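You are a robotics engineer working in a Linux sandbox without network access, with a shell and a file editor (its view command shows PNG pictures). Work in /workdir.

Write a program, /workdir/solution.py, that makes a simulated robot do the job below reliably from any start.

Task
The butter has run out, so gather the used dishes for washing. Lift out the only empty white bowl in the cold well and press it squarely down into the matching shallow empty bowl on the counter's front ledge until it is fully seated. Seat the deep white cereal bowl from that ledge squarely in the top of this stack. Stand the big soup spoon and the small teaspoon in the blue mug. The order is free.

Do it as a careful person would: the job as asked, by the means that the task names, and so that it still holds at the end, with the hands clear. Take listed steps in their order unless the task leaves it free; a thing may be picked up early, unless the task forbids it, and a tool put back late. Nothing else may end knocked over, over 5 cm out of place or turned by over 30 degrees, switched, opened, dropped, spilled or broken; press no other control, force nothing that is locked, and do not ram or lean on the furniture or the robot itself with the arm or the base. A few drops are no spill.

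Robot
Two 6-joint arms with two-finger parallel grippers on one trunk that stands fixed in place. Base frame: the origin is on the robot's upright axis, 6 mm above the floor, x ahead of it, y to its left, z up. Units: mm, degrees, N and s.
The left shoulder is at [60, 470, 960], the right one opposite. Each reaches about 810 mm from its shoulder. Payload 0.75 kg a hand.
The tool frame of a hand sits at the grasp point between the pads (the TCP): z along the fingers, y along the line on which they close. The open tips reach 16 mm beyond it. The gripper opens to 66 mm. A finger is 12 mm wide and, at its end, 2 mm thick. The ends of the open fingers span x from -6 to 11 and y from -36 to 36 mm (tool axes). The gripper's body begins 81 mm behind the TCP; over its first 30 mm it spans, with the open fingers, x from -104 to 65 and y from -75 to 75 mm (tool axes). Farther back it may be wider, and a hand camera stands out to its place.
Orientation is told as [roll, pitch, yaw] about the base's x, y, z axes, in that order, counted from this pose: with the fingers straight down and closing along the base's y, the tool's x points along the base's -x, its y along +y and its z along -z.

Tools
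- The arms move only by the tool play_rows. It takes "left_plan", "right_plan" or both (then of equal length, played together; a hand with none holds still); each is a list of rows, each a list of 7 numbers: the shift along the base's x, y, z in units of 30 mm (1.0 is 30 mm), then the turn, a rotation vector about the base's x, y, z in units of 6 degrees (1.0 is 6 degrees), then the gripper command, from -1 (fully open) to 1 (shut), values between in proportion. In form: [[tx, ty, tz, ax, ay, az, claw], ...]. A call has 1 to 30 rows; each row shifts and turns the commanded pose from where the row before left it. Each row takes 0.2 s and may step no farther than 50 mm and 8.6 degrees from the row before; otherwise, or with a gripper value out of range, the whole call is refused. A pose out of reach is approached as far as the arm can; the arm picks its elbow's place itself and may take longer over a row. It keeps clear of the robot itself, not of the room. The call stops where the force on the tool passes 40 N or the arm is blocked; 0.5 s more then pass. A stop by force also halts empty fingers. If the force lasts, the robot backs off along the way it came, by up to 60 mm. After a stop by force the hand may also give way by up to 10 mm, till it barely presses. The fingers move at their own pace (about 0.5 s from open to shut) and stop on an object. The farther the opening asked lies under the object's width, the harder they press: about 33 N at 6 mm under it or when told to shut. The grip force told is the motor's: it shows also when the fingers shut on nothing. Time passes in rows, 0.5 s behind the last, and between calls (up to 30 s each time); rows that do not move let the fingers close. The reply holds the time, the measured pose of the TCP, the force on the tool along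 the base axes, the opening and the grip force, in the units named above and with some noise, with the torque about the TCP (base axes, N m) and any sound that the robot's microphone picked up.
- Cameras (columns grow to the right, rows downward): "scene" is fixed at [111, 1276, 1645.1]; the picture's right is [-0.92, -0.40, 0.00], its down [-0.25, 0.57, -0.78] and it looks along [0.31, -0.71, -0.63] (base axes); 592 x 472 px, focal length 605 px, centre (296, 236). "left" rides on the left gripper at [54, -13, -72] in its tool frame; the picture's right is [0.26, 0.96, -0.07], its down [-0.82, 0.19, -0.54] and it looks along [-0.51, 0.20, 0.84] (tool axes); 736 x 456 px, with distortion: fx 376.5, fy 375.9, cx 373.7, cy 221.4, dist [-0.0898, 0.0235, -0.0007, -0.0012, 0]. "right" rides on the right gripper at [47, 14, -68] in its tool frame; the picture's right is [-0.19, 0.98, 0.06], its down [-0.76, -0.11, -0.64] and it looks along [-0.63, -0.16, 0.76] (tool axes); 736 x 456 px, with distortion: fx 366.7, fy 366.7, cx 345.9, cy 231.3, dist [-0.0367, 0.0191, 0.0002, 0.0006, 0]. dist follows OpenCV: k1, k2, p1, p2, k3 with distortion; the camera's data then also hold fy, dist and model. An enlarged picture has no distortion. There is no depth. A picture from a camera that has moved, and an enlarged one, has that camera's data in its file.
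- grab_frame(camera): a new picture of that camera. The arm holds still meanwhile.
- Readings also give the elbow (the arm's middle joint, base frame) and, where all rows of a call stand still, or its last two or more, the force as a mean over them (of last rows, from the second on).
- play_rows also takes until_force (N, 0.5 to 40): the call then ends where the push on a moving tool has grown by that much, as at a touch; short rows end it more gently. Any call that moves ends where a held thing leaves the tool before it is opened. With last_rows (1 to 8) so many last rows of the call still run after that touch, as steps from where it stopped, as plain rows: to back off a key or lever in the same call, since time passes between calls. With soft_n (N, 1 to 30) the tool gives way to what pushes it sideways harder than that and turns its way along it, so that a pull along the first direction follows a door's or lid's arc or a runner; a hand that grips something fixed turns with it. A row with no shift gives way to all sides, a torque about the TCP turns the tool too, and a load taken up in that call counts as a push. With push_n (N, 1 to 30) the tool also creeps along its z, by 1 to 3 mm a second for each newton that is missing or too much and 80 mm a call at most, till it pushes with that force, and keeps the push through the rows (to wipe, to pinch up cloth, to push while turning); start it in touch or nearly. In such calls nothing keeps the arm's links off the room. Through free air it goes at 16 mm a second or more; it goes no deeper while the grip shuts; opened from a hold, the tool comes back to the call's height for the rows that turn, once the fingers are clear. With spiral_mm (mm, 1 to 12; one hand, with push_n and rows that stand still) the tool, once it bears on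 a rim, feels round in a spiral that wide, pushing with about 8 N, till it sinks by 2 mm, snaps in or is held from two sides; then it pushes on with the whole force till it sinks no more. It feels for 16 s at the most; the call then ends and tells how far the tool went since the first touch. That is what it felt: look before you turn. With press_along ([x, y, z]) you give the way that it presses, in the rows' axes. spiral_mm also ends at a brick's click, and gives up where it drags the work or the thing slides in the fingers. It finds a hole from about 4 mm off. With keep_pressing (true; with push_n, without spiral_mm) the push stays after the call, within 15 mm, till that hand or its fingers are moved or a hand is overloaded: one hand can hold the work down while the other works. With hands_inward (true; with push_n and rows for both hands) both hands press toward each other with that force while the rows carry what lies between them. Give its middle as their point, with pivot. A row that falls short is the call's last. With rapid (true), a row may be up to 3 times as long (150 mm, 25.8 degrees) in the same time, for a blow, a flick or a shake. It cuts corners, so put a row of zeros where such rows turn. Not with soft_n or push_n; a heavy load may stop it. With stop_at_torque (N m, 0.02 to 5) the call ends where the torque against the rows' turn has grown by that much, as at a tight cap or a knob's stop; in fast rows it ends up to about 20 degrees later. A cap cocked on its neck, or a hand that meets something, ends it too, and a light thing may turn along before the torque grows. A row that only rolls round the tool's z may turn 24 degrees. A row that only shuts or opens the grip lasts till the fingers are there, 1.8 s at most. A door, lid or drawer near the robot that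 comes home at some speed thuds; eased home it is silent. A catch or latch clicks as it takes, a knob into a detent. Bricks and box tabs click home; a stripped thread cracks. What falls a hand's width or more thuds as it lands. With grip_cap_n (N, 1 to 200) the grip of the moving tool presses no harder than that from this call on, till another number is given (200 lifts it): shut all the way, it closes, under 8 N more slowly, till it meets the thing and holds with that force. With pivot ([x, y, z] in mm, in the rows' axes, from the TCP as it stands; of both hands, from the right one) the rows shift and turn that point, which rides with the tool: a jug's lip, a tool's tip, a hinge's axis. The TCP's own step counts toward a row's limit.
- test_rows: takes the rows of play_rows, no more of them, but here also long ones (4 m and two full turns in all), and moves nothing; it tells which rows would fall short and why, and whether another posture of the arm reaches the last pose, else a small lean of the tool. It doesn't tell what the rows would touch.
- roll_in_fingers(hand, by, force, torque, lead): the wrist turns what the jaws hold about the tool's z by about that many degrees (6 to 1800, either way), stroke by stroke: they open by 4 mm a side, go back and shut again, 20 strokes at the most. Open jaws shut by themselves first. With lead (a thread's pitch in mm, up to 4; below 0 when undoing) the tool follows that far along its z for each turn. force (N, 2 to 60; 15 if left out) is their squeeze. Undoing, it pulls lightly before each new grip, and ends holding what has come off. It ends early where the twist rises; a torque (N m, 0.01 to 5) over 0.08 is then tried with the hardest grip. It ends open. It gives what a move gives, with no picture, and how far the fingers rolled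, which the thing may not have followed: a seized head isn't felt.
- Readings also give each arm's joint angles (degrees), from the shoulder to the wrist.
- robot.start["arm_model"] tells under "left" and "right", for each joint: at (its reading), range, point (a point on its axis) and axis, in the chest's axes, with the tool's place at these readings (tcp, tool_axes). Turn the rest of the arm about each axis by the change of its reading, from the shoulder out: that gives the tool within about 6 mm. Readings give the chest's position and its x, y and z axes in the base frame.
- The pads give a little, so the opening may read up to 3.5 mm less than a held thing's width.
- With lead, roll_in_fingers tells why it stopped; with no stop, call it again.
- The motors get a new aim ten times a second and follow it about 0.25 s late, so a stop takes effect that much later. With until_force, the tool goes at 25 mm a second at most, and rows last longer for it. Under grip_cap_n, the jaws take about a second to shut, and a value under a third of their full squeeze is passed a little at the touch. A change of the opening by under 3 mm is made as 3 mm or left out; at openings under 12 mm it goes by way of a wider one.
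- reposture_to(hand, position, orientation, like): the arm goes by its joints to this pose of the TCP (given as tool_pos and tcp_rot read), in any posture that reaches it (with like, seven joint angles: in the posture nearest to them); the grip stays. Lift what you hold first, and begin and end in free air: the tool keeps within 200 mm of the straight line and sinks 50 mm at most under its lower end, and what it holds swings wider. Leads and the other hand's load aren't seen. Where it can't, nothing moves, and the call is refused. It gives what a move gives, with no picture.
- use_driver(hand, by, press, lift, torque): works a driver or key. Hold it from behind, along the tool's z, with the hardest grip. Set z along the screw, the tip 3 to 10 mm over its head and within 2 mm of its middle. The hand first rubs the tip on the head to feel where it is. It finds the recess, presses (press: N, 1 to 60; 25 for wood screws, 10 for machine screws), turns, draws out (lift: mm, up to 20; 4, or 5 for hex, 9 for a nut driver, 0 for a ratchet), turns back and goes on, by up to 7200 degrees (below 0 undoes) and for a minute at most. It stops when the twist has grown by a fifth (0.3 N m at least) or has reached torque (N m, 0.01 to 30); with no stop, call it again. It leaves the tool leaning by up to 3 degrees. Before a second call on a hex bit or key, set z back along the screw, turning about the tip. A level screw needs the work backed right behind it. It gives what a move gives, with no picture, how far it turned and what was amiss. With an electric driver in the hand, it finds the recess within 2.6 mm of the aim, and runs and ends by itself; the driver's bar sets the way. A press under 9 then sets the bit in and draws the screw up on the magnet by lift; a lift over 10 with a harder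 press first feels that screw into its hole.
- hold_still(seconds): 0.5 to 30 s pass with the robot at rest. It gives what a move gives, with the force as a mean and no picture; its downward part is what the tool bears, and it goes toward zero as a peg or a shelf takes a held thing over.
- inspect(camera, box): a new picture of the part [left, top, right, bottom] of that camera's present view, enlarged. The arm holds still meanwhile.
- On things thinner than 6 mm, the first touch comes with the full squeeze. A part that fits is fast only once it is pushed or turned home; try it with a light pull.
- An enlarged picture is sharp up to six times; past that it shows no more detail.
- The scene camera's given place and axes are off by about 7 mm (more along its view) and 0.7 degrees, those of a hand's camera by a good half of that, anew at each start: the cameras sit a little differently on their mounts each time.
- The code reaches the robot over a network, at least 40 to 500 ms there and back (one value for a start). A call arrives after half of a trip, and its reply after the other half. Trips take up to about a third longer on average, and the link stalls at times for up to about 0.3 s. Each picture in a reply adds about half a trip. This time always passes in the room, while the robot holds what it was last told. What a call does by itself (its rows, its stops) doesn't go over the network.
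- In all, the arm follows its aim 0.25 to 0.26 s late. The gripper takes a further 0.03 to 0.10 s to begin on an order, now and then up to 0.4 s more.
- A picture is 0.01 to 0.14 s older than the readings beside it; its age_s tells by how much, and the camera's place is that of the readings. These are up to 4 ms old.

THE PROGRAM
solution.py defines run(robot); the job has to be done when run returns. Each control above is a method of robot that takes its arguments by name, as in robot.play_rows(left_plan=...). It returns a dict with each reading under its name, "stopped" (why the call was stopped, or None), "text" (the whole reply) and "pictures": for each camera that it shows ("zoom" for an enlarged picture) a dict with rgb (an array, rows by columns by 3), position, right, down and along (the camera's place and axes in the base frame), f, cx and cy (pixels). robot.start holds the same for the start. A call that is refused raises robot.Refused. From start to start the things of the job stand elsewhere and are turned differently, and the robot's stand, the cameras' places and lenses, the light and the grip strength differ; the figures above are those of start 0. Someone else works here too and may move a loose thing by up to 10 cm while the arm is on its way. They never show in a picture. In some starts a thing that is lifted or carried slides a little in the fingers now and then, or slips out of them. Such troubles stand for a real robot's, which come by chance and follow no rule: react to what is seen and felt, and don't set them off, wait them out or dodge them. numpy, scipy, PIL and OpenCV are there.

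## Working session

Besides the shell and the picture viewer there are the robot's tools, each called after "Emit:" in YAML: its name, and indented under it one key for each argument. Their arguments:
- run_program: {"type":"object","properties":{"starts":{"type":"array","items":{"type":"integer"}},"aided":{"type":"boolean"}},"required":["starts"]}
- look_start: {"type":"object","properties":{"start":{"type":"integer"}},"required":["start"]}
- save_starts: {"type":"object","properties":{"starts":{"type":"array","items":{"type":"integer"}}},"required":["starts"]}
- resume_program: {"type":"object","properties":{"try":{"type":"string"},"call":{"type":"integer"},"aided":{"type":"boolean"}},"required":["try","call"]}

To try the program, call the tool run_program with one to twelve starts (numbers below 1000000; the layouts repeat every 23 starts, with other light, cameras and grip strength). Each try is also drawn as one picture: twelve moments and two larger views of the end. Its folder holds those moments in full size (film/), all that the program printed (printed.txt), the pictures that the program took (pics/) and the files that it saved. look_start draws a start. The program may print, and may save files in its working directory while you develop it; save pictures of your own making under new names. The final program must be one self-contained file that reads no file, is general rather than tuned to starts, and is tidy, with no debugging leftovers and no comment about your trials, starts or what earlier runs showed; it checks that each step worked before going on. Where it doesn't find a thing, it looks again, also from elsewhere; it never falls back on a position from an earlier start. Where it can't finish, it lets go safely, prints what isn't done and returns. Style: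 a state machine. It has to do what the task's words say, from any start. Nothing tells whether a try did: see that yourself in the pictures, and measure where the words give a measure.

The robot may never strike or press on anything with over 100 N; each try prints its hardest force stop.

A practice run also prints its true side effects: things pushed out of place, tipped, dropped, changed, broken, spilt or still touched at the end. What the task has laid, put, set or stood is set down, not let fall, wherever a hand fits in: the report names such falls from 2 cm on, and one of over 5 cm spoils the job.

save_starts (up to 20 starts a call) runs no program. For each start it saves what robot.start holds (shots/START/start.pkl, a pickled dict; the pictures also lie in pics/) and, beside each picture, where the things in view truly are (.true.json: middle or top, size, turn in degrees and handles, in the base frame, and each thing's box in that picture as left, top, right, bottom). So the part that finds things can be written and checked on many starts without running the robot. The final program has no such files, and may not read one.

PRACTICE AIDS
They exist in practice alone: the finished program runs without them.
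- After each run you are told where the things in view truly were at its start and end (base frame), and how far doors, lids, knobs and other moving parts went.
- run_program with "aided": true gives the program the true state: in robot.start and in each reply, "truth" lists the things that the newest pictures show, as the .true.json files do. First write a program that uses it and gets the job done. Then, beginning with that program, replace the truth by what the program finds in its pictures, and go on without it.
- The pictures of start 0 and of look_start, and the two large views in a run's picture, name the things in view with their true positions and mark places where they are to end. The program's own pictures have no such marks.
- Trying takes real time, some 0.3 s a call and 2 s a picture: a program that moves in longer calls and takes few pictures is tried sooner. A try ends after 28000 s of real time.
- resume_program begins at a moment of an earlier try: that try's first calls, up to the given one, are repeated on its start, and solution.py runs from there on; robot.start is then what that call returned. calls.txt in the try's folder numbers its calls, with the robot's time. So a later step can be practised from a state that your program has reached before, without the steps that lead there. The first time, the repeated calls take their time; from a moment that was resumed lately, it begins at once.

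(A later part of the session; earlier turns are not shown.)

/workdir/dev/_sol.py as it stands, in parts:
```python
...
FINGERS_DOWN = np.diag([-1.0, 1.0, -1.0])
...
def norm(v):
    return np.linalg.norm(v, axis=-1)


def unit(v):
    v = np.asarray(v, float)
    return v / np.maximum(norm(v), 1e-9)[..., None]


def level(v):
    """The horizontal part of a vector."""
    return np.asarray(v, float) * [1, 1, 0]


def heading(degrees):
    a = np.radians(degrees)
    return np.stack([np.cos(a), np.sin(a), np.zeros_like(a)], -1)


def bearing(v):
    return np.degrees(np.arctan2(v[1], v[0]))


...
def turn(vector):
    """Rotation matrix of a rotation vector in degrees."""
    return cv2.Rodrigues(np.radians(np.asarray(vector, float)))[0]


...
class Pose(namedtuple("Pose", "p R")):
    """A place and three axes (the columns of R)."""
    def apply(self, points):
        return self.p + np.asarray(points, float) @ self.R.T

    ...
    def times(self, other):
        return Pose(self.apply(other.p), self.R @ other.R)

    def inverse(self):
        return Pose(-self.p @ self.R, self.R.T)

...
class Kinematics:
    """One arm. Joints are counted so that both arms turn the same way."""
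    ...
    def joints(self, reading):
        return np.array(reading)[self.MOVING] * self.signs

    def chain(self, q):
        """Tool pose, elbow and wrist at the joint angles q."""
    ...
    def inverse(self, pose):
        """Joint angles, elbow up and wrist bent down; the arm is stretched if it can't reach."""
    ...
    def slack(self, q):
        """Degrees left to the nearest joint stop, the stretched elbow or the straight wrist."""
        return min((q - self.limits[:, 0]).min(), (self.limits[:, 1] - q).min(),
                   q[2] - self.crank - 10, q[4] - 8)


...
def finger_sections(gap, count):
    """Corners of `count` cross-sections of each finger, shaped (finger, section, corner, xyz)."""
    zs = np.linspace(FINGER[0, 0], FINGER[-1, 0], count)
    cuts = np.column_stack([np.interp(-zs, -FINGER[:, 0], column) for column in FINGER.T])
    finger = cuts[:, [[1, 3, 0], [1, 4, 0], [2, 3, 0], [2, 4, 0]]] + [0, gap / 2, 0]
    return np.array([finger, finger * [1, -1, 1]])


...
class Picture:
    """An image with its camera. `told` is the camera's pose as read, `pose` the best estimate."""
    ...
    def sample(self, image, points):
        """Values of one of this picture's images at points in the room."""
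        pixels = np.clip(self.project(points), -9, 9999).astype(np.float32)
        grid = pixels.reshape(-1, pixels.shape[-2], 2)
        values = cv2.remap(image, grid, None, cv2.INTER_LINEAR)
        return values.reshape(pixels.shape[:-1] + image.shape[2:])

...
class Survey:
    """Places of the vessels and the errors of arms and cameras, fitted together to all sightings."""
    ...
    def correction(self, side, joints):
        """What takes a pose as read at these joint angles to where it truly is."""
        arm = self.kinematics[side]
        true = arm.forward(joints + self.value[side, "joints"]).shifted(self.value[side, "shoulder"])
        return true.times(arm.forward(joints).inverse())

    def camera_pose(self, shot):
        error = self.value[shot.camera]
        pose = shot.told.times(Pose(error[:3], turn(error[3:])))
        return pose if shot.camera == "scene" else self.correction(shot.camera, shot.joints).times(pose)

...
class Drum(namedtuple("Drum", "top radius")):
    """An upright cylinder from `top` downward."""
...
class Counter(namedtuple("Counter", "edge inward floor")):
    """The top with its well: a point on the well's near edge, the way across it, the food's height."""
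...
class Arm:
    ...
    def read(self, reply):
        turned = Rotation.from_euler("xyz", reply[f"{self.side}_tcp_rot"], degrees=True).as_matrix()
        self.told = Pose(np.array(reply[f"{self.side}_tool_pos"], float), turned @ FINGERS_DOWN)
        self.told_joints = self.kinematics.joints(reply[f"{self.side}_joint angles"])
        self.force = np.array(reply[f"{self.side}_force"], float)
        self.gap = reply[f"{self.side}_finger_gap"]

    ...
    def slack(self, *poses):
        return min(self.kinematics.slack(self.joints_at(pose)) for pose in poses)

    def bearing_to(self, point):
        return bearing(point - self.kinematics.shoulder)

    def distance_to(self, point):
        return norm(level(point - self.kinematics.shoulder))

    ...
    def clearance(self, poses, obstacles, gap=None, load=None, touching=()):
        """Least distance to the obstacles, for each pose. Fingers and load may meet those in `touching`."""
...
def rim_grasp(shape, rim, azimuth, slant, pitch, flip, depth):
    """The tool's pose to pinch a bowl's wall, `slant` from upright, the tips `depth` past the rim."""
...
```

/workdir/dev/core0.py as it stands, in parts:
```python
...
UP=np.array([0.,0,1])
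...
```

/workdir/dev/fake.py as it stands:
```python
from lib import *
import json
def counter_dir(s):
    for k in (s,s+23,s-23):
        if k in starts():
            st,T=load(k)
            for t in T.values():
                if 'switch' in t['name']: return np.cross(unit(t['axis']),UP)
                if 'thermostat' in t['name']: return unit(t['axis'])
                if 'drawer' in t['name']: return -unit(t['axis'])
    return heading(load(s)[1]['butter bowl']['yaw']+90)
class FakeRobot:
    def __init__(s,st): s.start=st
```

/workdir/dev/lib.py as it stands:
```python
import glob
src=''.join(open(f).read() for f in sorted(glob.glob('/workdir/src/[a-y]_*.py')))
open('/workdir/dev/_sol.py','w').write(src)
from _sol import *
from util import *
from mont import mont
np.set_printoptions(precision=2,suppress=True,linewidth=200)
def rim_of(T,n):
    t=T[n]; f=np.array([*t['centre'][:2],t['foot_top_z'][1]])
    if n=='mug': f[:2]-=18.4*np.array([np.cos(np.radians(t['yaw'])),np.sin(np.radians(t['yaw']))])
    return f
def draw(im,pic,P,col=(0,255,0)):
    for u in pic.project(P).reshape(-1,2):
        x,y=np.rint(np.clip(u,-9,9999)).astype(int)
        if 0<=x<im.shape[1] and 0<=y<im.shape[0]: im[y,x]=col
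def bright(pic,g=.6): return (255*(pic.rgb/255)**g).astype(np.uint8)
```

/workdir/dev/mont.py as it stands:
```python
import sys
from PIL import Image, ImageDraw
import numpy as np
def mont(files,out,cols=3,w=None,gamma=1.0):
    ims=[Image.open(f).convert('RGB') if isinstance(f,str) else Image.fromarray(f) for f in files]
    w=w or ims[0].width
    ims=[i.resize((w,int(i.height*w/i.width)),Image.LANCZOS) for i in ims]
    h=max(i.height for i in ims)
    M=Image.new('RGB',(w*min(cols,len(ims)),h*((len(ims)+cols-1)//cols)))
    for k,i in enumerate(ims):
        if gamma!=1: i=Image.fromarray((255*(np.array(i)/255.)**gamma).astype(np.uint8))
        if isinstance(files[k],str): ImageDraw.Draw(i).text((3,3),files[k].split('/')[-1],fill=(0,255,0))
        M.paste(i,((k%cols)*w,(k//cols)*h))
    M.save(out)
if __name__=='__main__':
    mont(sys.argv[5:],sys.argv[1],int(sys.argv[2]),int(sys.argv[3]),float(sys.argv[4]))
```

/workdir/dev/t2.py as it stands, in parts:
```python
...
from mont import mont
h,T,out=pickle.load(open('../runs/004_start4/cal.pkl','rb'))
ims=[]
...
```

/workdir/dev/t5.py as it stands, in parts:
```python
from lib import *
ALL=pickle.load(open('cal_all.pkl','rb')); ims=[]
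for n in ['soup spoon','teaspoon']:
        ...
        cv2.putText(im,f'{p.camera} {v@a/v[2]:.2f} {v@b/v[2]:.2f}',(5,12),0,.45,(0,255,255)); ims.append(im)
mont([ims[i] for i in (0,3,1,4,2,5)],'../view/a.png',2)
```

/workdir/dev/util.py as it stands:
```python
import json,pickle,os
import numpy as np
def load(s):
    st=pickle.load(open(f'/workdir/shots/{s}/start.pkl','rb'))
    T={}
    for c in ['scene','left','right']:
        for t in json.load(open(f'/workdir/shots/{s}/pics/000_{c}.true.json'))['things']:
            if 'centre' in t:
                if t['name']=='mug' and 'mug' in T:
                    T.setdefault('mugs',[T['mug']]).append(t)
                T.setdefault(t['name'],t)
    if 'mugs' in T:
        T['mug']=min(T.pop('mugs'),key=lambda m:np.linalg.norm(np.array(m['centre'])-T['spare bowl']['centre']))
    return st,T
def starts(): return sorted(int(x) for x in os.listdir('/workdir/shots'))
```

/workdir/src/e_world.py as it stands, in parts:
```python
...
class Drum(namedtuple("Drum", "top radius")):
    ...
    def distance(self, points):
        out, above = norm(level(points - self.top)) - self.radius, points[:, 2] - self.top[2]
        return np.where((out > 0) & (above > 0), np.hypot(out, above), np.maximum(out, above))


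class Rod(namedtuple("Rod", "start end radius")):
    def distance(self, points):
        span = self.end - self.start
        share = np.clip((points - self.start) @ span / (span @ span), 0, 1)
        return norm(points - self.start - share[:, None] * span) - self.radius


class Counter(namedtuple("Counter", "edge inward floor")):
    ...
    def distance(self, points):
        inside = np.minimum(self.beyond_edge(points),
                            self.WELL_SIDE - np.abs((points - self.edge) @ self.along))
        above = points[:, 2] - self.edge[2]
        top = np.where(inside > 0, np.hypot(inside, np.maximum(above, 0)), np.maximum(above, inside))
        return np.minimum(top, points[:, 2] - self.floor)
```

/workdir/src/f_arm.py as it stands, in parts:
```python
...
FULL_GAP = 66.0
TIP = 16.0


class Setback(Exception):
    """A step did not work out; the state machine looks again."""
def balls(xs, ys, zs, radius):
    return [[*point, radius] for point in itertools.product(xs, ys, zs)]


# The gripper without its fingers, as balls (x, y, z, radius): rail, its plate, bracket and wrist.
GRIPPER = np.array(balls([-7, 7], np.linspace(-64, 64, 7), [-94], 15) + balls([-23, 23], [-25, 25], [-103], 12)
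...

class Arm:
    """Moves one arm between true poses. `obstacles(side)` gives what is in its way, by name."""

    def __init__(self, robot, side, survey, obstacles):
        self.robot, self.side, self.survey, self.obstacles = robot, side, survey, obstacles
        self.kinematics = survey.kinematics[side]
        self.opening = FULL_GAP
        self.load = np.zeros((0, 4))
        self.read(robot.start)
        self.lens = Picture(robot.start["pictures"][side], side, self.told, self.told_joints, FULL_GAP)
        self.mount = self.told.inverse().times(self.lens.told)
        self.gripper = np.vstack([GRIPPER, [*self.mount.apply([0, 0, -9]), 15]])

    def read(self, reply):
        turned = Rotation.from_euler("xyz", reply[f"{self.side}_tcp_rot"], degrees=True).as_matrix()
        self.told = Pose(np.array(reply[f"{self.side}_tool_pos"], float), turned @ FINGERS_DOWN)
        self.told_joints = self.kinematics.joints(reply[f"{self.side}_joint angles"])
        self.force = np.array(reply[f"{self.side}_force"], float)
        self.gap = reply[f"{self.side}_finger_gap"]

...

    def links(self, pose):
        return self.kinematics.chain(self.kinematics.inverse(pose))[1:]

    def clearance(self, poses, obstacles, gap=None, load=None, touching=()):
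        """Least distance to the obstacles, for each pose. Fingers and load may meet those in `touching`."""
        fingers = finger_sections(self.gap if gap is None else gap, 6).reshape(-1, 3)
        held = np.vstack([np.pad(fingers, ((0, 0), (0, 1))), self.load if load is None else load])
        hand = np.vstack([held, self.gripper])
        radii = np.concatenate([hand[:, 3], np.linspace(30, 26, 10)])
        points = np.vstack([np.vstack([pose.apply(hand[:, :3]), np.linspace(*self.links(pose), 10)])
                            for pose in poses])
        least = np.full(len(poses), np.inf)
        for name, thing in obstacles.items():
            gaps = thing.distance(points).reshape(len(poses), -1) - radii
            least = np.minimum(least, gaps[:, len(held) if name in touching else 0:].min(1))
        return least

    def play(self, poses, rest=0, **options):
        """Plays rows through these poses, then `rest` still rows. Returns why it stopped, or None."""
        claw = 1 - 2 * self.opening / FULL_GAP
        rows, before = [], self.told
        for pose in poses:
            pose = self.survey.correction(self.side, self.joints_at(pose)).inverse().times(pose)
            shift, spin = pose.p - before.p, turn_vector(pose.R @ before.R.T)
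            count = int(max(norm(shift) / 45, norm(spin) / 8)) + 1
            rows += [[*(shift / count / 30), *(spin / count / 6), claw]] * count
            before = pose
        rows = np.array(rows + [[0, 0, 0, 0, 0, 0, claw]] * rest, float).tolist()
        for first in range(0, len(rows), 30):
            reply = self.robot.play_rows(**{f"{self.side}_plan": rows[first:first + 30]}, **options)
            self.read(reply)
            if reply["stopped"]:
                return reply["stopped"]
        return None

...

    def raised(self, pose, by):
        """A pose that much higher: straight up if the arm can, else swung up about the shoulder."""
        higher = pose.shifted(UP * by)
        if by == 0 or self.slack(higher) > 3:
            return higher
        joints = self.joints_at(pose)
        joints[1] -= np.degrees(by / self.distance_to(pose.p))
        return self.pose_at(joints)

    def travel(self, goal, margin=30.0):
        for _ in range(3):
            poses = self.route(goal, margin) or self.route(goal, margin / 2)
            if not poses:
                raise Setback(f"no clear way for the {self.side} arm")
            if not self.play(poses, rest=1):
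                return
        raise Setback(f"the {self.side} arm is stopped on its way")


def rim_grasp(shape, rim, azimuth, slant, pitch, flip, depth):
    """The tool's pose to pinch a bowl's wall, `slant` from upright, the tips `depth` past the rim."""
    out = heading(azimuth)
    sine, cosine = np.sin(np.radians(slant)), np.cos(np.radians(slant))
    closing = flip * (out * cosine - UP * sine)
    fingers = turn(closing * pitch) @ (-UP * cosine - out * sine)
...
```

View /workdir/view/a.png

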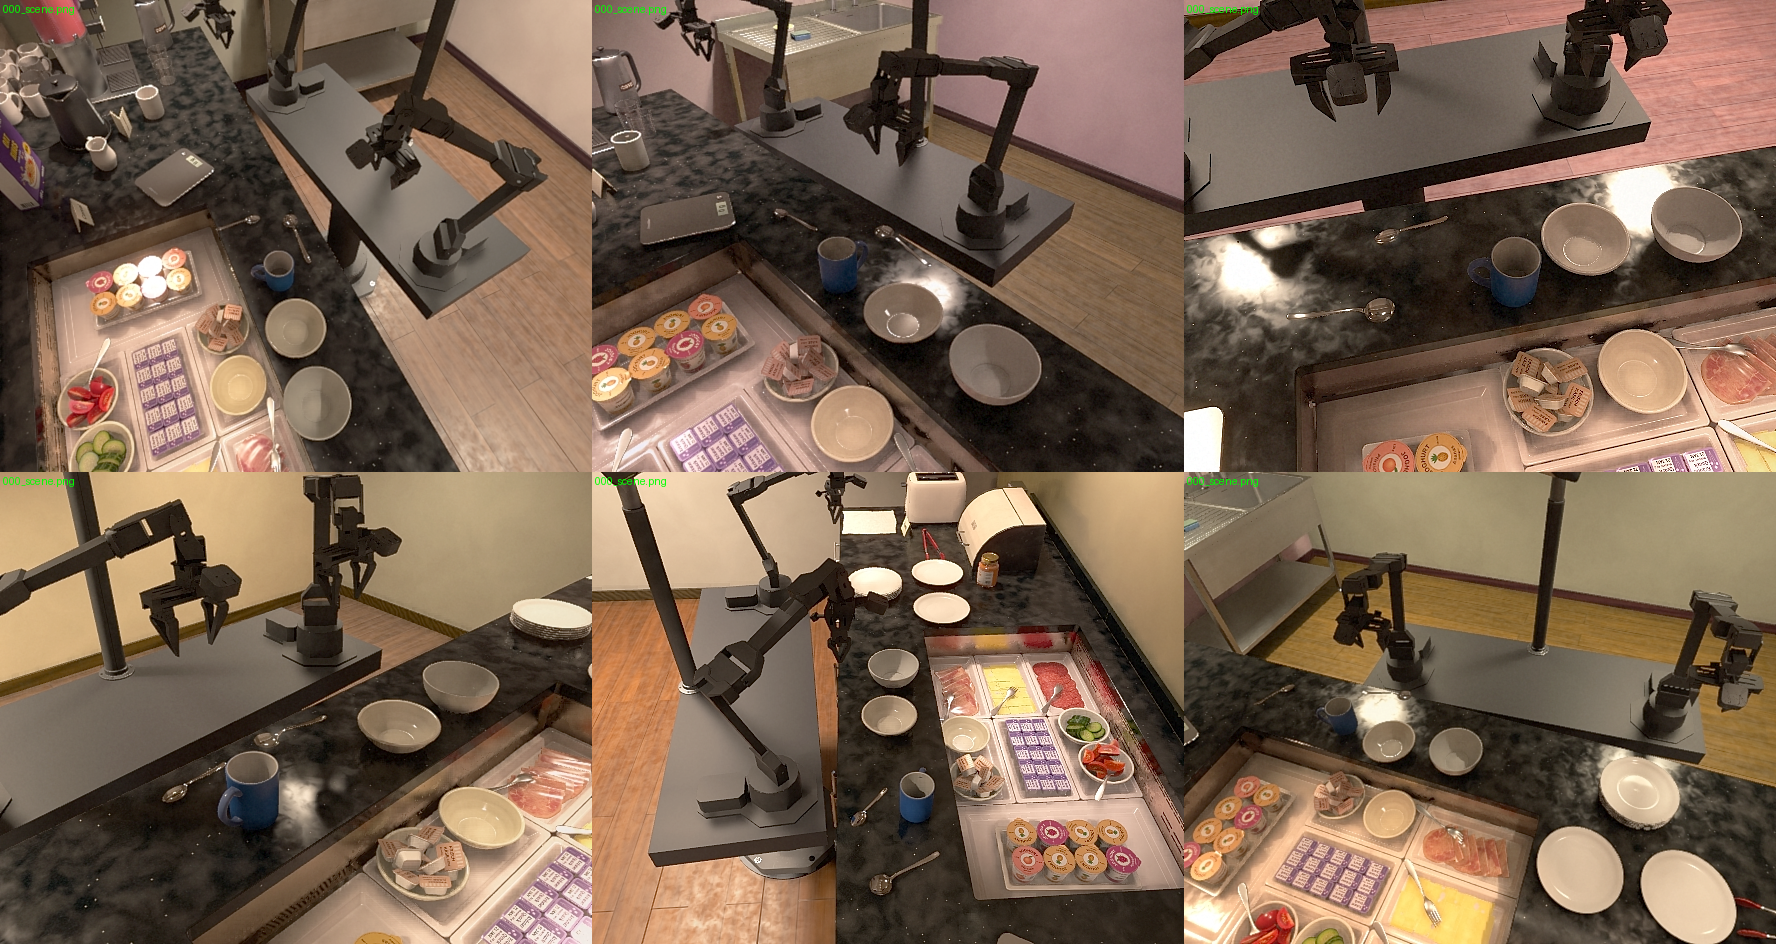

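View /workdir/view/b.png

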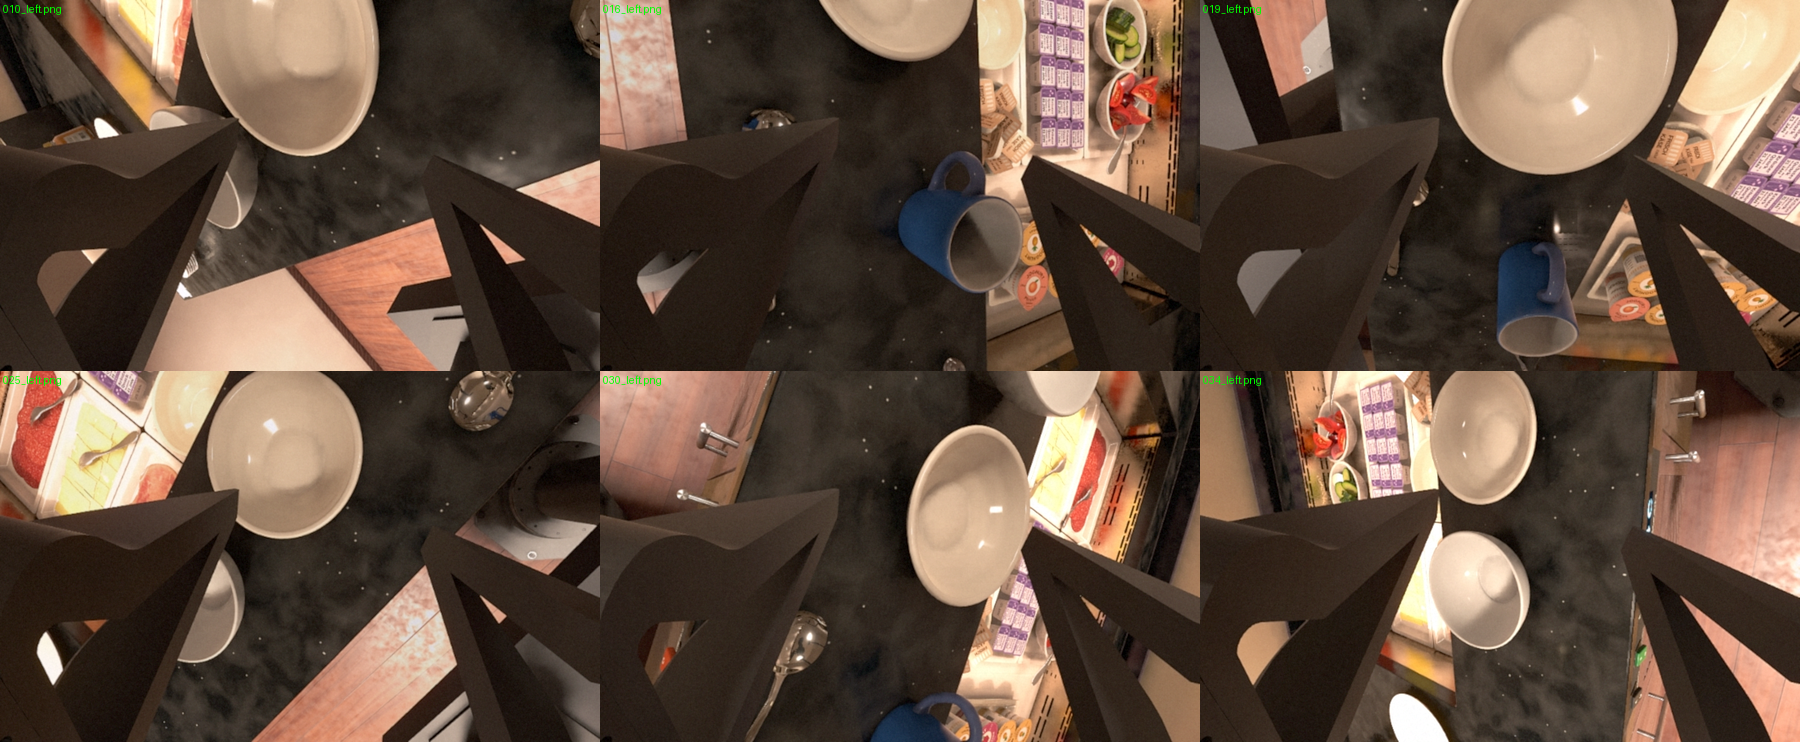

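```bash
cd /workdir/dev && cat > t8.py <<'EOF'
from fake import *
for s in [4,8,9,19,22,0]:
    st,T=load(s); K={k:Kinematics(st,k) for k in SIDES}; S=Survey(K); u=counter_dir(s); zc=T['mug']['foot_top_z'][0]; b=rim_of(T,'butter bowl'); v=np.cross(UP,u)
    O={'counter':Counter(level(b)-88*u+UP*zc,u,b[2]-10),'cc':Drum(b-155*v+UP*35,76)}
    for n in ['spare bowl','cereal bowl']: O[n]=Drum(rim_of(T,n),75)
    O['mug']=Drum(rim_of(T,'mug'),45)
    a=Arm(FakeRobot(st),'left' if b[1]>0 else 'right',S,None)
    print(s,a.side,round(a.distance_to(b)),'bearing rel',round(a.bearing_to(b)-bearing(u)),{n:np.round([(rim_of(T,n)-b)@u,(rim_of(T,n)-b)@v]) for n in ['spare bowl','cereal bowl']})
    for drop in (None,'cereal bowl'):
      OO={k:o for k,o in O.items() if k!=drop}
      for slant in (25,10,0,-10):
        best=(-99,)
        for az,pitch,flip in itertools.product(range(-150,151,10),range(-50,51,5),(-1,1)):
            g=rim_grasp(SHALLOW,b,bearing(u)+az,slant,pitch,flip,20)
            if a.slack(g)<2: continue
            c=a.clearance([g],OO,gap=30,touching=['counter'])[0]
            if c>best[0]: best=(round(c),az,pitch,flip,g)
        if len(best)>1: print('  ',drop,slant,best[:4],round(a.slack(best[4])),{k:round(a.clearance([best[4]],{k:o},gap=30,touching=['counter'])[0]) for k,o in OO.items()})
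EOF
OMP_NUM_THREADS=1 python t8.py
```

```text
4 left 673 bearing rel -9 {'spare bowl': array([-213.,  -36.]), 'cereal bowl': array([-208.,  145.])}
   None 25 (-5, 90, -25, 1) 9 {'counter': -5, 'cc': 126, 'spare bowl': 86, 'cereal bowl': -3, 'mug': 280}
   None 10 (1, 80, -30, 1) 9 {'counter': 3, 'cc': 111, 'spare bowl': 69, 'cereal bowl': 1, 'mug': 264}
   None 0 (6, 80, -25, 1) 5 {'counter': 6, 'cc': 93, 'spare bowl': 49, 'cereal bowl': 8, 'mug': 252}
   None -10 (6, 70, -30, 1) 8 {'counter': 13, 'cc': 84, 'spare bowl': 42, 'cereal bowl': 6, 'mug': 247}
   cereal bowl 25 (5, 80, -30, 1) 4 {'counter': 5, 'cc': 125, 'spare bowl': 89, 'mug': 287}
   cereal bowl 10 (10, 70, -35, 1) 5 {'counter': 10, 'cc': 116, 'spare bowl': 72, 'mug': 272}
   cereal bowl 0 (15, 70, -30, 1) 4 {'counter': 15, 'cc': 99, 'spare bowl': 54, 'mug': 259}
   cereal bowl -10 (13, 70, -30, 1) 8 {'counter': 13, 'cc': 84, 'spare bowl': 42, 'mug': 247}
8 left 661 bearing rel -8 {'spare bowl': array([-198.,  -57.]), 'cereal bowl': array([-179.,  130.])}
   None 25 (-4, 90, -20, 1) 6 {'counter': -2, 'cc': 126, 'spare bowl': 96, 'cereal bowl': -4, 'mug': 208}
   None 10 (4, 80, -25, 1) 6 {'counter': 7, 'cc': 110, 'spare bowl': 87, 'cereal bowl': 4, 'mug': 190}
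   None 0 (6, 80, -25, 1) 8 {'counter': 6, 'cc': 93, 'spare bowl': 71, 'cereal bowl': 9, 'mug': 176}
   None -10 (8, 80, -20, 1) 3 {'counter': 8, 'cc': 74, 'spare bowl': 49, 'cereal bowl': 14, 'mug': 166}
   cereal bowl 25 (5, 80, -30, 1) 6 {'counter': 5, 'cc': 125, 'spare bowl': 101, 'mug': 210}
   cereal bowl 10 (10, 70, -35, 1) 7 {'counter': 10, 'cc': 116, 'spare bowl': 90, 'mug': 196}
   cereal bowl 0 (19, 60, -35, 1) 3 {'counter': 19, 'cc': 106, 'spare bowl': 81, 'mug': 192}
   cereal bowl -10 (22, 60, -30, 1) 5 {'counter': 22, 'cc': 89, 'spare bowl': 64, 'mug': 179}
9 left 688 bearing rel 8 {'spare bowl': array([-183.,  -38.]), 'cereal bowl': array([-154.,  142.])}
   None 25 (-27, -90, -40, -1) 14 {'counter': -23, 'cc': -27, 'spare bowl': -2, 'cereal bowl': 116, 'mug': -4}
   None 10 (-20, -90, -35, -1) 13 {'counter': -18, 'cc': -20, 'spare bowl': -11, 'cereal bowl': 101, 'mug': 25}
   None 0 (-20, 150, -15, 1) 3 {'counter': -20, 'cc': 63, 'spare bowl': -9, 'cereal bowl': 3, 'mug': 98}
   None -10 (-18, 90, -35, 1) 7 {'counter': -18, 'cc': 73, 'spare bowl': 4, 'cereal bowl': -8, 'mug': 140}
   cereal bowl 25 (-27, -90, -40, -1) 14 {'counter': -23, 'cc': -27, 'spare bowl': -2, 'mug': -4}
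   cereal bowl 10 (-20, -90, -35, -1) 13 {'counter': -18, 'cc': -20, 'spare bowl': -11, 'mug': 25}
   cereal bowl 0 (-18, 90, -35, 1) 4 {'counter': -18, 'cc': 88, 'spare bowl': 14, 'mug': 158}
   cereal bowl -10 (-12, 80, -40, 1) 5 {'counter': -12, 'cc': 82, 'spare bowl': 5, 'mug': 156}
19 left 653 bearing rel 18 {'spare bowl': array([-170.,  -45.]), 'cereal bowl': array([-190.,  151.])}
   None 25 (-20, -130, 25, -1) 6 {'counter': -20, 'cc': -15, 'spare bowl': -6, 'cereal bowl': 155, 'mug': -16}
   None 10 (-17, -130, 15, -1) 4 {'counter': -17, 'cc': -7, 'spare bowl': -10, 'cereal bowl': 134, 'mug': 24}
   None 0 (-13, -50, 30, 1) 3 {'counter': 8, 'cc': -13, 'spare bowl': 24, 'cereal bowl': 156, 'mug': 18}
   None -10 (-2, 80, -30, 1) 5 {'counter': -2, 'cc': 78, 'spare bowl': 16, 'cereal bowl': 25, 'mug': 155}
   cereal bowl 25 (-20, -130, 25, -1) 6 {'counter': -20, 'cc': -15, 'spare bowl': -6, 'mug': -16}
   cereal bowl 10 (-16, 90, -35, 1) 5 {'counter': -16, 'cc': 104, 'spare bowl': 20, 'mug': 186}
   cereal bowl 0 (-9, 80, -40, 1) 5 {'counter': -9, 'cc': 96, 'spare bowl': 13, 'mug': 182}
   cereal bowl -10 (-2, 80, -30, 1) 5 {'counter': -2, 'cc': 78, 'spare bowl': 16, 'mug': 155}
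22 left 675 bearing rel -17 {'spare bowl': array([-175.,  -44.]), 'cereal bowl': array([-177.,  147.])}
   None 25 (1, 90, -15, 1) 3 {'counter': 4, 'cc': 126, 'spare bowl': 78, 'cereal bowl': 1, 'mug': 386}
   None 10 (4, 80, -25, 1) 7 {'counter': 8, 'cc': 110, 'spare bowl': 65, 'cereal bowl': 4, 'mug': 363}
   None 0 (7, 80, -25, 1) 8 {'counter': 7, 'cc': 93, 'spare bowl': 56, 'cereal bowl': 10, 'mug': 349}
   None -10 (5, 80, -25, 1) 7 {'counter': 5, 'cc': 76, 'spare bowl': 37, 'cereal bowl': 10, 'mug': 337}
   cereal bowl 25 (12, 70, -35, 1) 4 {'counter': 12, 'cc': 123, 'spare bowl': 82, 'mug': 392}
   cereal bowl 10 (19, 70, -30, 1) 5 {'counter': 19, 'cc': 115, 'spare bowl': 68, 'mug': 371}
   cereal bowl 0 (19, 60, -35, 1) 5 {'counter': 19, 'cc': 106, 'spare bowl': 62, 'mug': 365}
   cereal bowl -10 (22, 50, -35, 1) 2 {'counter': 22, 'cc': 99, 'spare bowl': 62, 'mug': 360}
0 left 590 bearing rel -7 {'spare bowl': array([-215.,  -41.]), 'cereal bowl': array([-179.,  157.])}
   None 25 (16, 80, -10, 1) 8 {'counter': 19, 'cc': 126, 'spare bowl': 99, 'cereal bowl': 16, 'mug': 230}
   None 10 (28, 70, -10, 1) 7 {'counter': 31, 'cc': 109, 'spare bowl': 79, 'cereal bowl': 28, 'mug': 202}
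   None 0 (37, 60, -15, 1) 12 {'counter': 37, 'cc': 94, 'spare bowl': 81, 'cereal bowl': 38, 'mug': 192}
   None -10 (45, 50, -15, 1) 13 {'counter': 46, 'cc': 81, 'spare bowl': 75, 'cereal bowl': 45, 'mug': 177}
   cereal bowl 25 (39, 60, -25, 1) 2 {'counter': 39, 'cc': 119, 'spare bowl': 89, 'mug': 232}
   cereal bowl 10 (42, 60, -15, 1) 4 {'counter': 42, 'cc': 110, 'spare bowl': 72, 'mug': 203}
   cereal bowl 0 (53, 50, -15, 1) 5 {'counter': 53, 'cc': 95, 'spare bowl': 66, 'mug': 187}
   cereal bowl -10 (54, 40, -10, 1) 5 {'counter': 54, 'cc': 78, 'spare bowl': 55, 'mug': 164}
```

```bash
cd /workdir/dev && cat t5.py; cat > t9.py <<'EOF'
from lib import *
def rp(r): return Rotation.from_euler('xyz',r,degrees=True).as_matrix()@FINGERS_DOWN
ALL=pickle.load(open('cal_all.pkl','rb')); S=ALL[4][0]
h,T,out=pickle.load(open('../runs/004_start4/cal.pkl','rb')); ims=[]
print(S.kinematics['left'].limits,S.kinematics['left'].crank)
for k,(tag,r,p) in enumerate([o for o in out if o[0]=='grip']):
    pic=Picture(p,'scene'); pic.pose=S.camera_pose(pic); q=S.kinematics[h].joints(r[h+'_joint angles']); print(q)
    tool=S.correction(h,q).times(Pose(np.array(r[h+'_tool_pos']),rp(r[h+'_tcp_rot'])))
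    a,z=np.meshgrid(np.arange(-130,100,1/3),np.arange(-250,30,1/3)); P=np.stack([a,0*a,z] if k==0 else [0*a,a,z],-1)
    im=(255*(pic.sample(pic.rgb,tool.apply(P))/255)**.5).astype(np.uint8)
    for x in range(-120,100,20):
        im[::6,(x+130)*3]=(0,255,0); cv2.putText(im,str(x),((x+130)*3,12),0,.4,(255,255,0))
    for x in range(-240,30,20):
        im[(x+250)*3,::6]=(0,255,0); cv2.putText(im,str(x),(0,(x+250)*3),0,.4,(255,255,0))
    ims.append(im)
mont(ims[:2],'../view/a.png',2)
EOF
OMP_NUM_THREADS=1 python t9.py
```

```text
from lib import *
ALL=pickle.load(open('cal_all.pkl','rb')); ims=[]
for n in ['soup spoon','teaspoon']:
  for s,(S,D,T,pics) in ALL.items():
    off=D['mug'].rim-rim_of(T,'mug'); c=np.array(T[n]['centre'])+off; c[2]=S.counter+10; a=heading(T[n]['yaw']); b=np.cross(UP,a)
    Y,X=np.meshgrid(np.arange(-35,35,.25),np.arange(-100,100,.25),indexing='ij'); G=c+X[...,None]*a+Y[...,None]*b
    ok=[p for p in pics if p.sees(G[80:200:10,40:760:10]).all()]
    ok.sort(key=lambda p:-unit(p.pose.p-c)[2]); print(n,s,len(ok))
    for p in [ok[0]]:
        im=(255*(p.sample(p.rgb,G)/255)**.55).astype(np.uint8); v=unit(p.pose.p-c)
        for x in range(-100,100,10):
            for y in range(-30,35,10): cv2.circle(im,((x+100)*4,(y+35)*4),1,(0,255,0) if x%50 else (255,0,0))
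        cv2.putText(im,f'{p.camera} {v@a/v[2]:.2f} {v@b/v[2]:.2f}',(5,12),0,.45,(0,255,255)); ims.append(im)
mont([ims[i] for i in (0,3,1,4,2,5)],'../view/a.png',2)
[[-175.  175.]
 [-104.   70.]
 [   2.  178.]
 [-175.  175.]
 [-105.  126.]
 [-175.  175.]] 11.230302097118216
[ -37.6   30.8   55.5   21.9   54.2 -152.4]
[ -8.7  30.5  47.9  -5.1  60.3 -10.4]
[-35.1  23.3  57.5  39.1  97.4 127.9]
```

View /workdir/view/a.png

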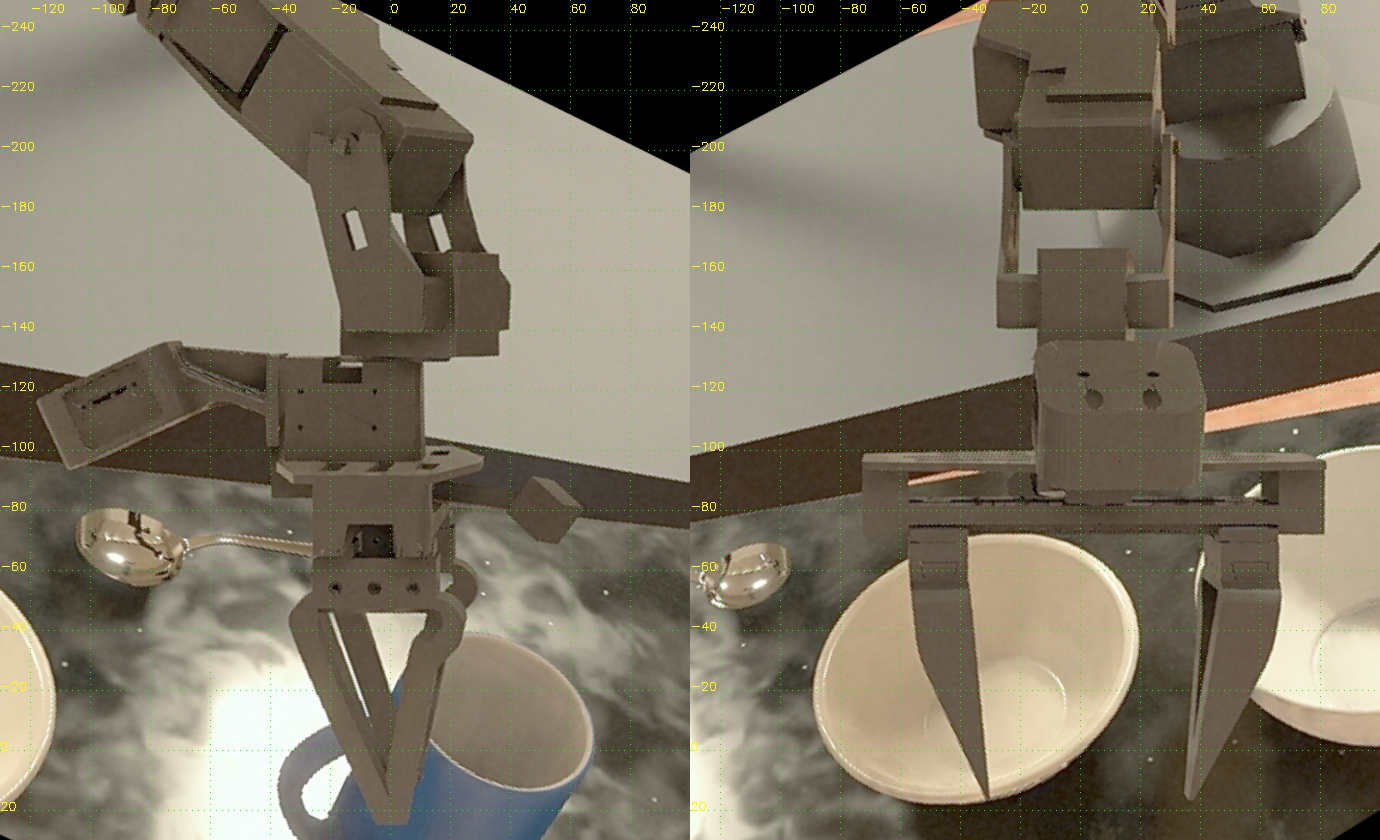

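```bash
cd /workdir && python - <<'EOF'
import re
p='src/f_arm.py'; s=open(p).read()
a=s.index('# The gripper without its fingers'); b=s.index('class Arm:')
s=s[:a]+'''# Balls (x, y, z, radius) that fill the gripper without its fingers: rail, plate, motor and bracket.
GRIPPER = np.array(balls([-6, 6], np.linspace(-65, 65, 9), [-87], 13) + balls([-25, 25], [-15, 15], [-95], 9)
                   + balls([-28, -3], [0], [-114], 21) + balls([-58], [0], [-122], 16)
                   + balls([-97], [-10, 10], [-112], 17) + balls([-78], [-10, 10], [-120], 16))
# The same for the link behind it, which does not roll with the tool.
WRIST = np.array(balls([0], [-14, 14], [-150, -175, -200], 20) + balls([-24], [0], [-150], 21))


'''+s[b:]
a=s.index('    def links(self'); b=s.index('    def play(self')
s=s[:a]+'''    def links(self, pose):
        """Balls that fill the wrist and the forearm."""
        _, elbow, wrist = self.kinematics.chain(self.kinematics.inverse(pose))
        hinge = unit(np.cross(wrist - elbow, pose.R[:, 2]))
        frame = Pose(pose.p, np.column_stack([np.cross(hinge, pose.R[:, 2]), hinge, pose.R[:, 2]]))
        return np.column_stack([np.vstack([frame.apply(WRIST[:, :3]), np.linspace(elbow, wrist, 13)[:-1]]),
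                                np.concatenate([WRIST[:, 3], np.full(12, 27)])])

    def clearance(self, poses, obstacles, gap=None, load=None, touching=()):
        """Least distance to the obstacles, for each pose. Fingers and load may meet those in `touching`."""
        fingers = finger_sections(self.gap if gap is None else gap, 7).reshape(-1, 3)
        held = np.vstack([np.pad(fingers, ((0, 0), (0, 1))), self.load if load is None else load])
        hand = np.vstack([held, self.gripper])
        parts = np.array([np.vstack([np.column_stack([pose.apply(hand[:, :3]), hand[:, 3]]), self.links(pose)])
                          for pose in poses])
        least = np.full(len(poses), np.inf)
        for name, thing in obstacles.items():
            gaps = thing.distance(parts[..., :3]) - parts[..., 3]
            least = np.minimum(least, gaps[:, len(held) if name in touching else 0:].min(1))
        return least

'''+s[b:]
s=s.replace("[*self.mount.apply([0, 0, -9]), 15]","[*self.mount.apply([0, 0, -9]), 13]")
a=s.index('    def raised(self'); b=s.index('    def travel(self')
s=s[:a]+'''    def raised(self, pose, by):
        """A pose that much higher, with the fingers tipped outward if the arm needs that to get there."""
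        across, wanted = heading(self.bearing_to(pose.p) - 90), min(self.slack(pose), 3)
        for tip in range(0, 50, 2):
            higher = Pose(pose.p + UP * by, turn(across * tip) @ pose.R)
            if self.slack(higher) >= wanted - 1e-6:
                break
        return higher

    def view_of(self, target, distance, yaw=0.0, outward=10.0, leftward=0.0, margin=45.0):
        """The safe pose nearest to the one asked for that has target in the clear part of the picture."""
        obstacles, facing = self.obstacles(self.side), turn([0, 0, self.bearing_to(target)])
        changes = np.array(list(itertools.product((0, -35, 35, 70, 120), (0, -25, 25, -50, 50, -90, 90),
                                                  range(-30, 51, 10), (0, -15, 15))))
        for change in changes[np.argsort(norm(changes / [40, 25, 10, 15]))]:
            far, spin, out, left = change + [distance, yaw, outward, leftward]
            sight = facing @ turn([left, -out, 0])
            R = sight @ turn([0, 0, spin]) @ turn([0, CLEAR_VIEW, 0]) @ FINGERS_DOWN
            pose = Pose(target + sight[:, 2] * far - R @ self.mount.p, R)
            if self.slack(pose) > 7 and self.clearance([pose], obstacles)[0] > margin:
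                return pose
        raise Setback(f"the {self.side} camera can't be brought over there")

'''+s[b:]
s=s.replace("TIP = 16.0\n","TIP = 16.0\nCLEAR_VIEW = 17.0  # between the fingers' direction and the middle of what they leave free of the picture\n")
open(p,'w').write(s)

p='src/e_world.py'; s=open(p).read()
s=s.replace("points[:, 2] - self.top[2]","points[..., 2] - self.top[2]").replace("share[:, None] * span","share[..., None] * span")
s=s.replace("above = points[:, 2] - self.edge[2]","above = points[..., 2] - self.edge[2]").replace("points[:, 2] - self.floor","points[..., 2] - self.floor")
open(p,'w').write(s)
EOF
cd dev && sed -i 's/for drop in (None,.cereal bowl.)/for drop in (None,)/; s/(25,10,0,-10)/(35,25,10,0)/' t8.py && OMP_NUM_THREADS=1 python t8.py
cat > t10.py <<'EOF'
from fake import *
for s in range(23):
    st,T=load(s); u=counter_dir(s); v=np.cross(UP,u); b=rim_of(T,'butter bowl')
    print(s,round(bearing(u)),*[f"{n[:4]} {(np.array(T[n]['centre'])-b)@u:5.0f} {(np.array(T[n]['centre'])-b)@v:5.0f}"+(f" {(T[n]['yaw']-bearing(u)+180)%360-180:4.0f} |" if 'bowl' not in n else ' |') for n in ['spare bowl','cereal bowl','mug','soup spoon','teaspoon'] if n in T])
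EOF
OMP_NUM_THREADS=1 python t10.py
```

```text
4 left 673 bearing rel -9 {'spare bowl': array([-213.,  -36.]), 'cereal bowl': array([-208.,  145.])}
   None 35 (-12, 100, -15, 1) 8 {'counter': -9, 'cc': 124, 'spare bowl': 85, 'cereal bowl': -12, 'mug': 294}
   None 25 (-5, 90, -20, 1) 2 {'counter': 1, 'cc': 126, 'spare bowl': 84, 'cereal bowl': -5, 'mug': 284}
   None 10 (1, 90, -20, 1) 4 {'counter': 1, 'cc': 103, 'spare bowl': 61, 'cereal bowl': 8, 'mug': 262}
   None 0 (7, 80, -25, 1) 5 {'counter': 8, 'cc': 90, 'spare bowl': 50, 'cereal bowl': 7, 'mug': 254}
8 left 661 bearing rel -8 {'spare bowl': array([-198.,  -57.]), 'cereal bowl': array([-179.,  130.])}
   None 35 (-11, 100, -10, 1) 3 {'counter': -6, 'cc': 124, 'spare bowl': 96, 'cereal bowl': -11, 'mug': 223}
   None 25 (-2, 90, -20, 1) 6 {'counter': 0, 'cc': 126, 'spare bowl': 98, 'cereal bowl': -2, 'mug': 208}
   None 10 (5, 80, -25, 1) 6 {'counter': 9, 'cc': 107, 'spare bowl': 87, 'cereal bowl': 5, 'mug': 191}
   None 0 (8, 80, -25, 1) 8 {'counter': 8, 'cc': 90, 'spare bowl': 71, 'cereal bowl': 9, 'mug': 178}
9 left 688 bearing rel 8 {'spare bowl': array([-183.,  -38.]), 'cereal bowl': array([-154.,  142.])}
   None 35 (-29, -100, -30, -1) 14 {'counter': -29, 'cc': -29, 'spare bowl': 2, 'cereal bowl': 128, 'mug': -18}
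   None 25 (-27, -100, -25, -1) 11 {'counter': -26, 'cc': -27, 'spare bowl': 5, 'cereal bowl': 121, 'mug': 1}
   None 10 (-22, -90, -45, -1) 11 {'counter': -19, 'cc': -22, 'spare bowl': -18, 'cereal bowl': 97, 'mug': 28}
   None 0 (-18, 90, -35, 1) 4 {'counter': -16, 'cc': 86, 'spare bowl': 14, 'cereal bowl': -18, 'mug': 160}
19 left 653 bearing rel 18 {'spare bowl': array([-170.,  -45.]), 'cereal bowl': array([-190.,  151.])}
   None 35 (-27, -120, 10, -1) 16 {'counter': -26, 'cc': -27, 'spare bowl': -7, 'cereal bowl': 167, 'mug': -15}
   None 25 (-18, -130, 25, -1) 6 {'counter': -18, 'cc': -15, 'spare bowl': -4, 'cereal bowl': 155, 'mug': -16}
   None 10 (-14, 90, -35, 1) 5 {'counter': -14, 'cc': 101, 'spare bowl': 20, 'cereal bowl': -14, 'mug': 188}
   None 0 (-8, -50, 30, 1) 3 {'counter': 6, 'cc': -8, 'spare bowl': 24, 'cereal bowl': 157, 'mug': 19}
22 left 675 bearing rel -17 {'spare bowl': array([-175.,  -44.]), 'cereal bowl': array([-177.,  147.])}
   None 35 (-8, 100, -10, 1) 8 {'counter': -5, 'cc': 124, 'spare bowl': 73, 'cereal bowl': -8, 'mug': 397}
   None 25 (-1, 90, -15, 1) 3 {'counter': 6, 'cc': 126, 'spare bowl': 80, 'cereal bowl': -1, 'mug': 385}
   None 10 (5, 80, -25, 1) 7 {'counter': 10, 'cc': 107, 'spare bowl': 68, 'cereal bowl': 5, 'mug': 364}
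   None 0 (8, 80, -25, 1) 8 {'counter': 9, 'cc': 90, 'spare bowl': 60, 'cereal bowl': 8, 'mug': 351}
0 left 590 bearing rel -7 {'spare bowl': array([-215.,  -41.]), 'cereal bowl': array([-179.,  157.])}
   None 35 (6, 90, -5, 1) 9 {'counter': 10, 'cc': 125, 'spare bowl': 113, 'cereal bowl': 6, 'mug': 248}
   None 25 (16, 80, -10, 1) 8 {'counter': 21, 'cc': 126, 'spare bowl': 101, 'cereal bowl': 16, 'mug': 232}
   None 10 (28, 70, -10, 1) 7 {'counter': 33, 'cc': 106, 'spare bowl': 80, 'cereal bowl': 28, 'mug': 204}
   None 0 (38, 60, -15, 1) 12 {'counter': 39, 'cc': 92, 'spare bowl': 83, 'cereal bowl': 38, 'mug': 193}
0 40 spar  -215   -41 | cere  -179   157 | mug  -203  -191  -57 | soup  -343  -143   82 | teas  -233  -480   73 |
1 -5 spar  -227   -44 | cere  -203   147 | mug  -176  -310   71 | soup  -219  -489 -151 | teas  -291  -314 -128 |
2 -6 spar  -180   -41 | cere  -192   157 | mug  -154  -315   99 | soup  -316  -274  -54 | teas  -298  -471 -135 |
3 2 spar  -254   -46 | cere  -174   166 | mug  -171  -241 -106 | soup  -304  -463  133 | teas  -294  -212 -157 |
4 -4 spar  -213   -36 | cere  -208   145 | mug  -173  -248   86 | soup  -332  -232   82 | teas  -138  -496  112 |
5 5 spar  -218   -51 | cere  -221   130 | mug  -154  -270   52 | soup  -301  -475 -100 | teas  -324  -293  123 |
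6 -3 spar  -179   -23 | cere  -184   157 | mug  -190  -263  -37 | soup  -326   -96   82 | teas  -229  -444    3 |
7 -3 spar  -154   -54 | cere  -171   150 | mug  -184  -250  -71 | soup  -351  -174   96 | teas  -233  -539  144 |
8 -3 spar  -198   -57 | cere  -179   130 | mug  -156  -211 -102 | soup  -161  -482   79 | teas  -308  -343  -78 |
9 -7 spar  -183   -38 | cere  -154   142 | mug  -188  -203  -19 | soup  -308  -301  -92 | teas  -160  -428  172 |
10 -3 spar  -207   -39 | cere  -195   144 | mug  -282  -256 -147 | soup  -169  -531   93 | teas  -294  -103  -77 |
11 1 spar  -175   -61 | cere  -165   134 | mug  -104  -238   75 | soup  -151  -391   20 | teas  -236  -266 -177 |
12 0 spar  -169   -21 | cere  -182   148 | mug  -165  -188   54 | soup  -317  -327   71 | teas  -280  -509   31 |
13 1 spar  -214   -34 | cere  -216   140 | mug  -157  -251  179 | soup  -311  -275  178 | teas  -133  -427   93 |
14 3 spar  -164   -40 | cere  -193   123 | mug  -174  -287  -77 | soup  -302  -249 -116 | teas  -183  -503  -52 |
15 2 spar  -181   -46 | cere  -179   137 | mug  -143  -312 -172 | soup  -256  -352  100 | teas  -161  -457  -64 |
16 6 spar  -210   -50 | cere  -201   144 | mug  -140  -306   68 | soup  -323  -221  -84 | teas  -188  -501   20 |
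17 -3 spar  -245   -36 | cere  -193   142 | mug  -154  -278   -2 | soup  -306  -443   81 | teas  -317  -228  -72 |
18 -12 spar  -225   -78 | cere  -218   112 | mug  -152  -250  168 | soup  -302  -299  119 | teas  -142  -465  -45 |
19 -3 spar  -170   -45 | cere  -190   151 | mug  -176  -227  175 | soup  -339  -218  -89 | teas  -214  -485  -75 |
20 1 spar  -205   -42 | cere  -196   141 | mug  -177  -272 -109 | soup  -293  -227   72 | teas  -276  -395  -96 |
21 6 spar  -183   -22 | cere  -239   171 | mug  -204  -240  -71 | soup  -283  -150 -176 | teas  -138  -407   80 |
22 -3 spar  -175   -44 | cere  -177   147 | mug  -192  -380  -75 | soup  -326  -172  -89 | teas  -319  -394  -79 |
```

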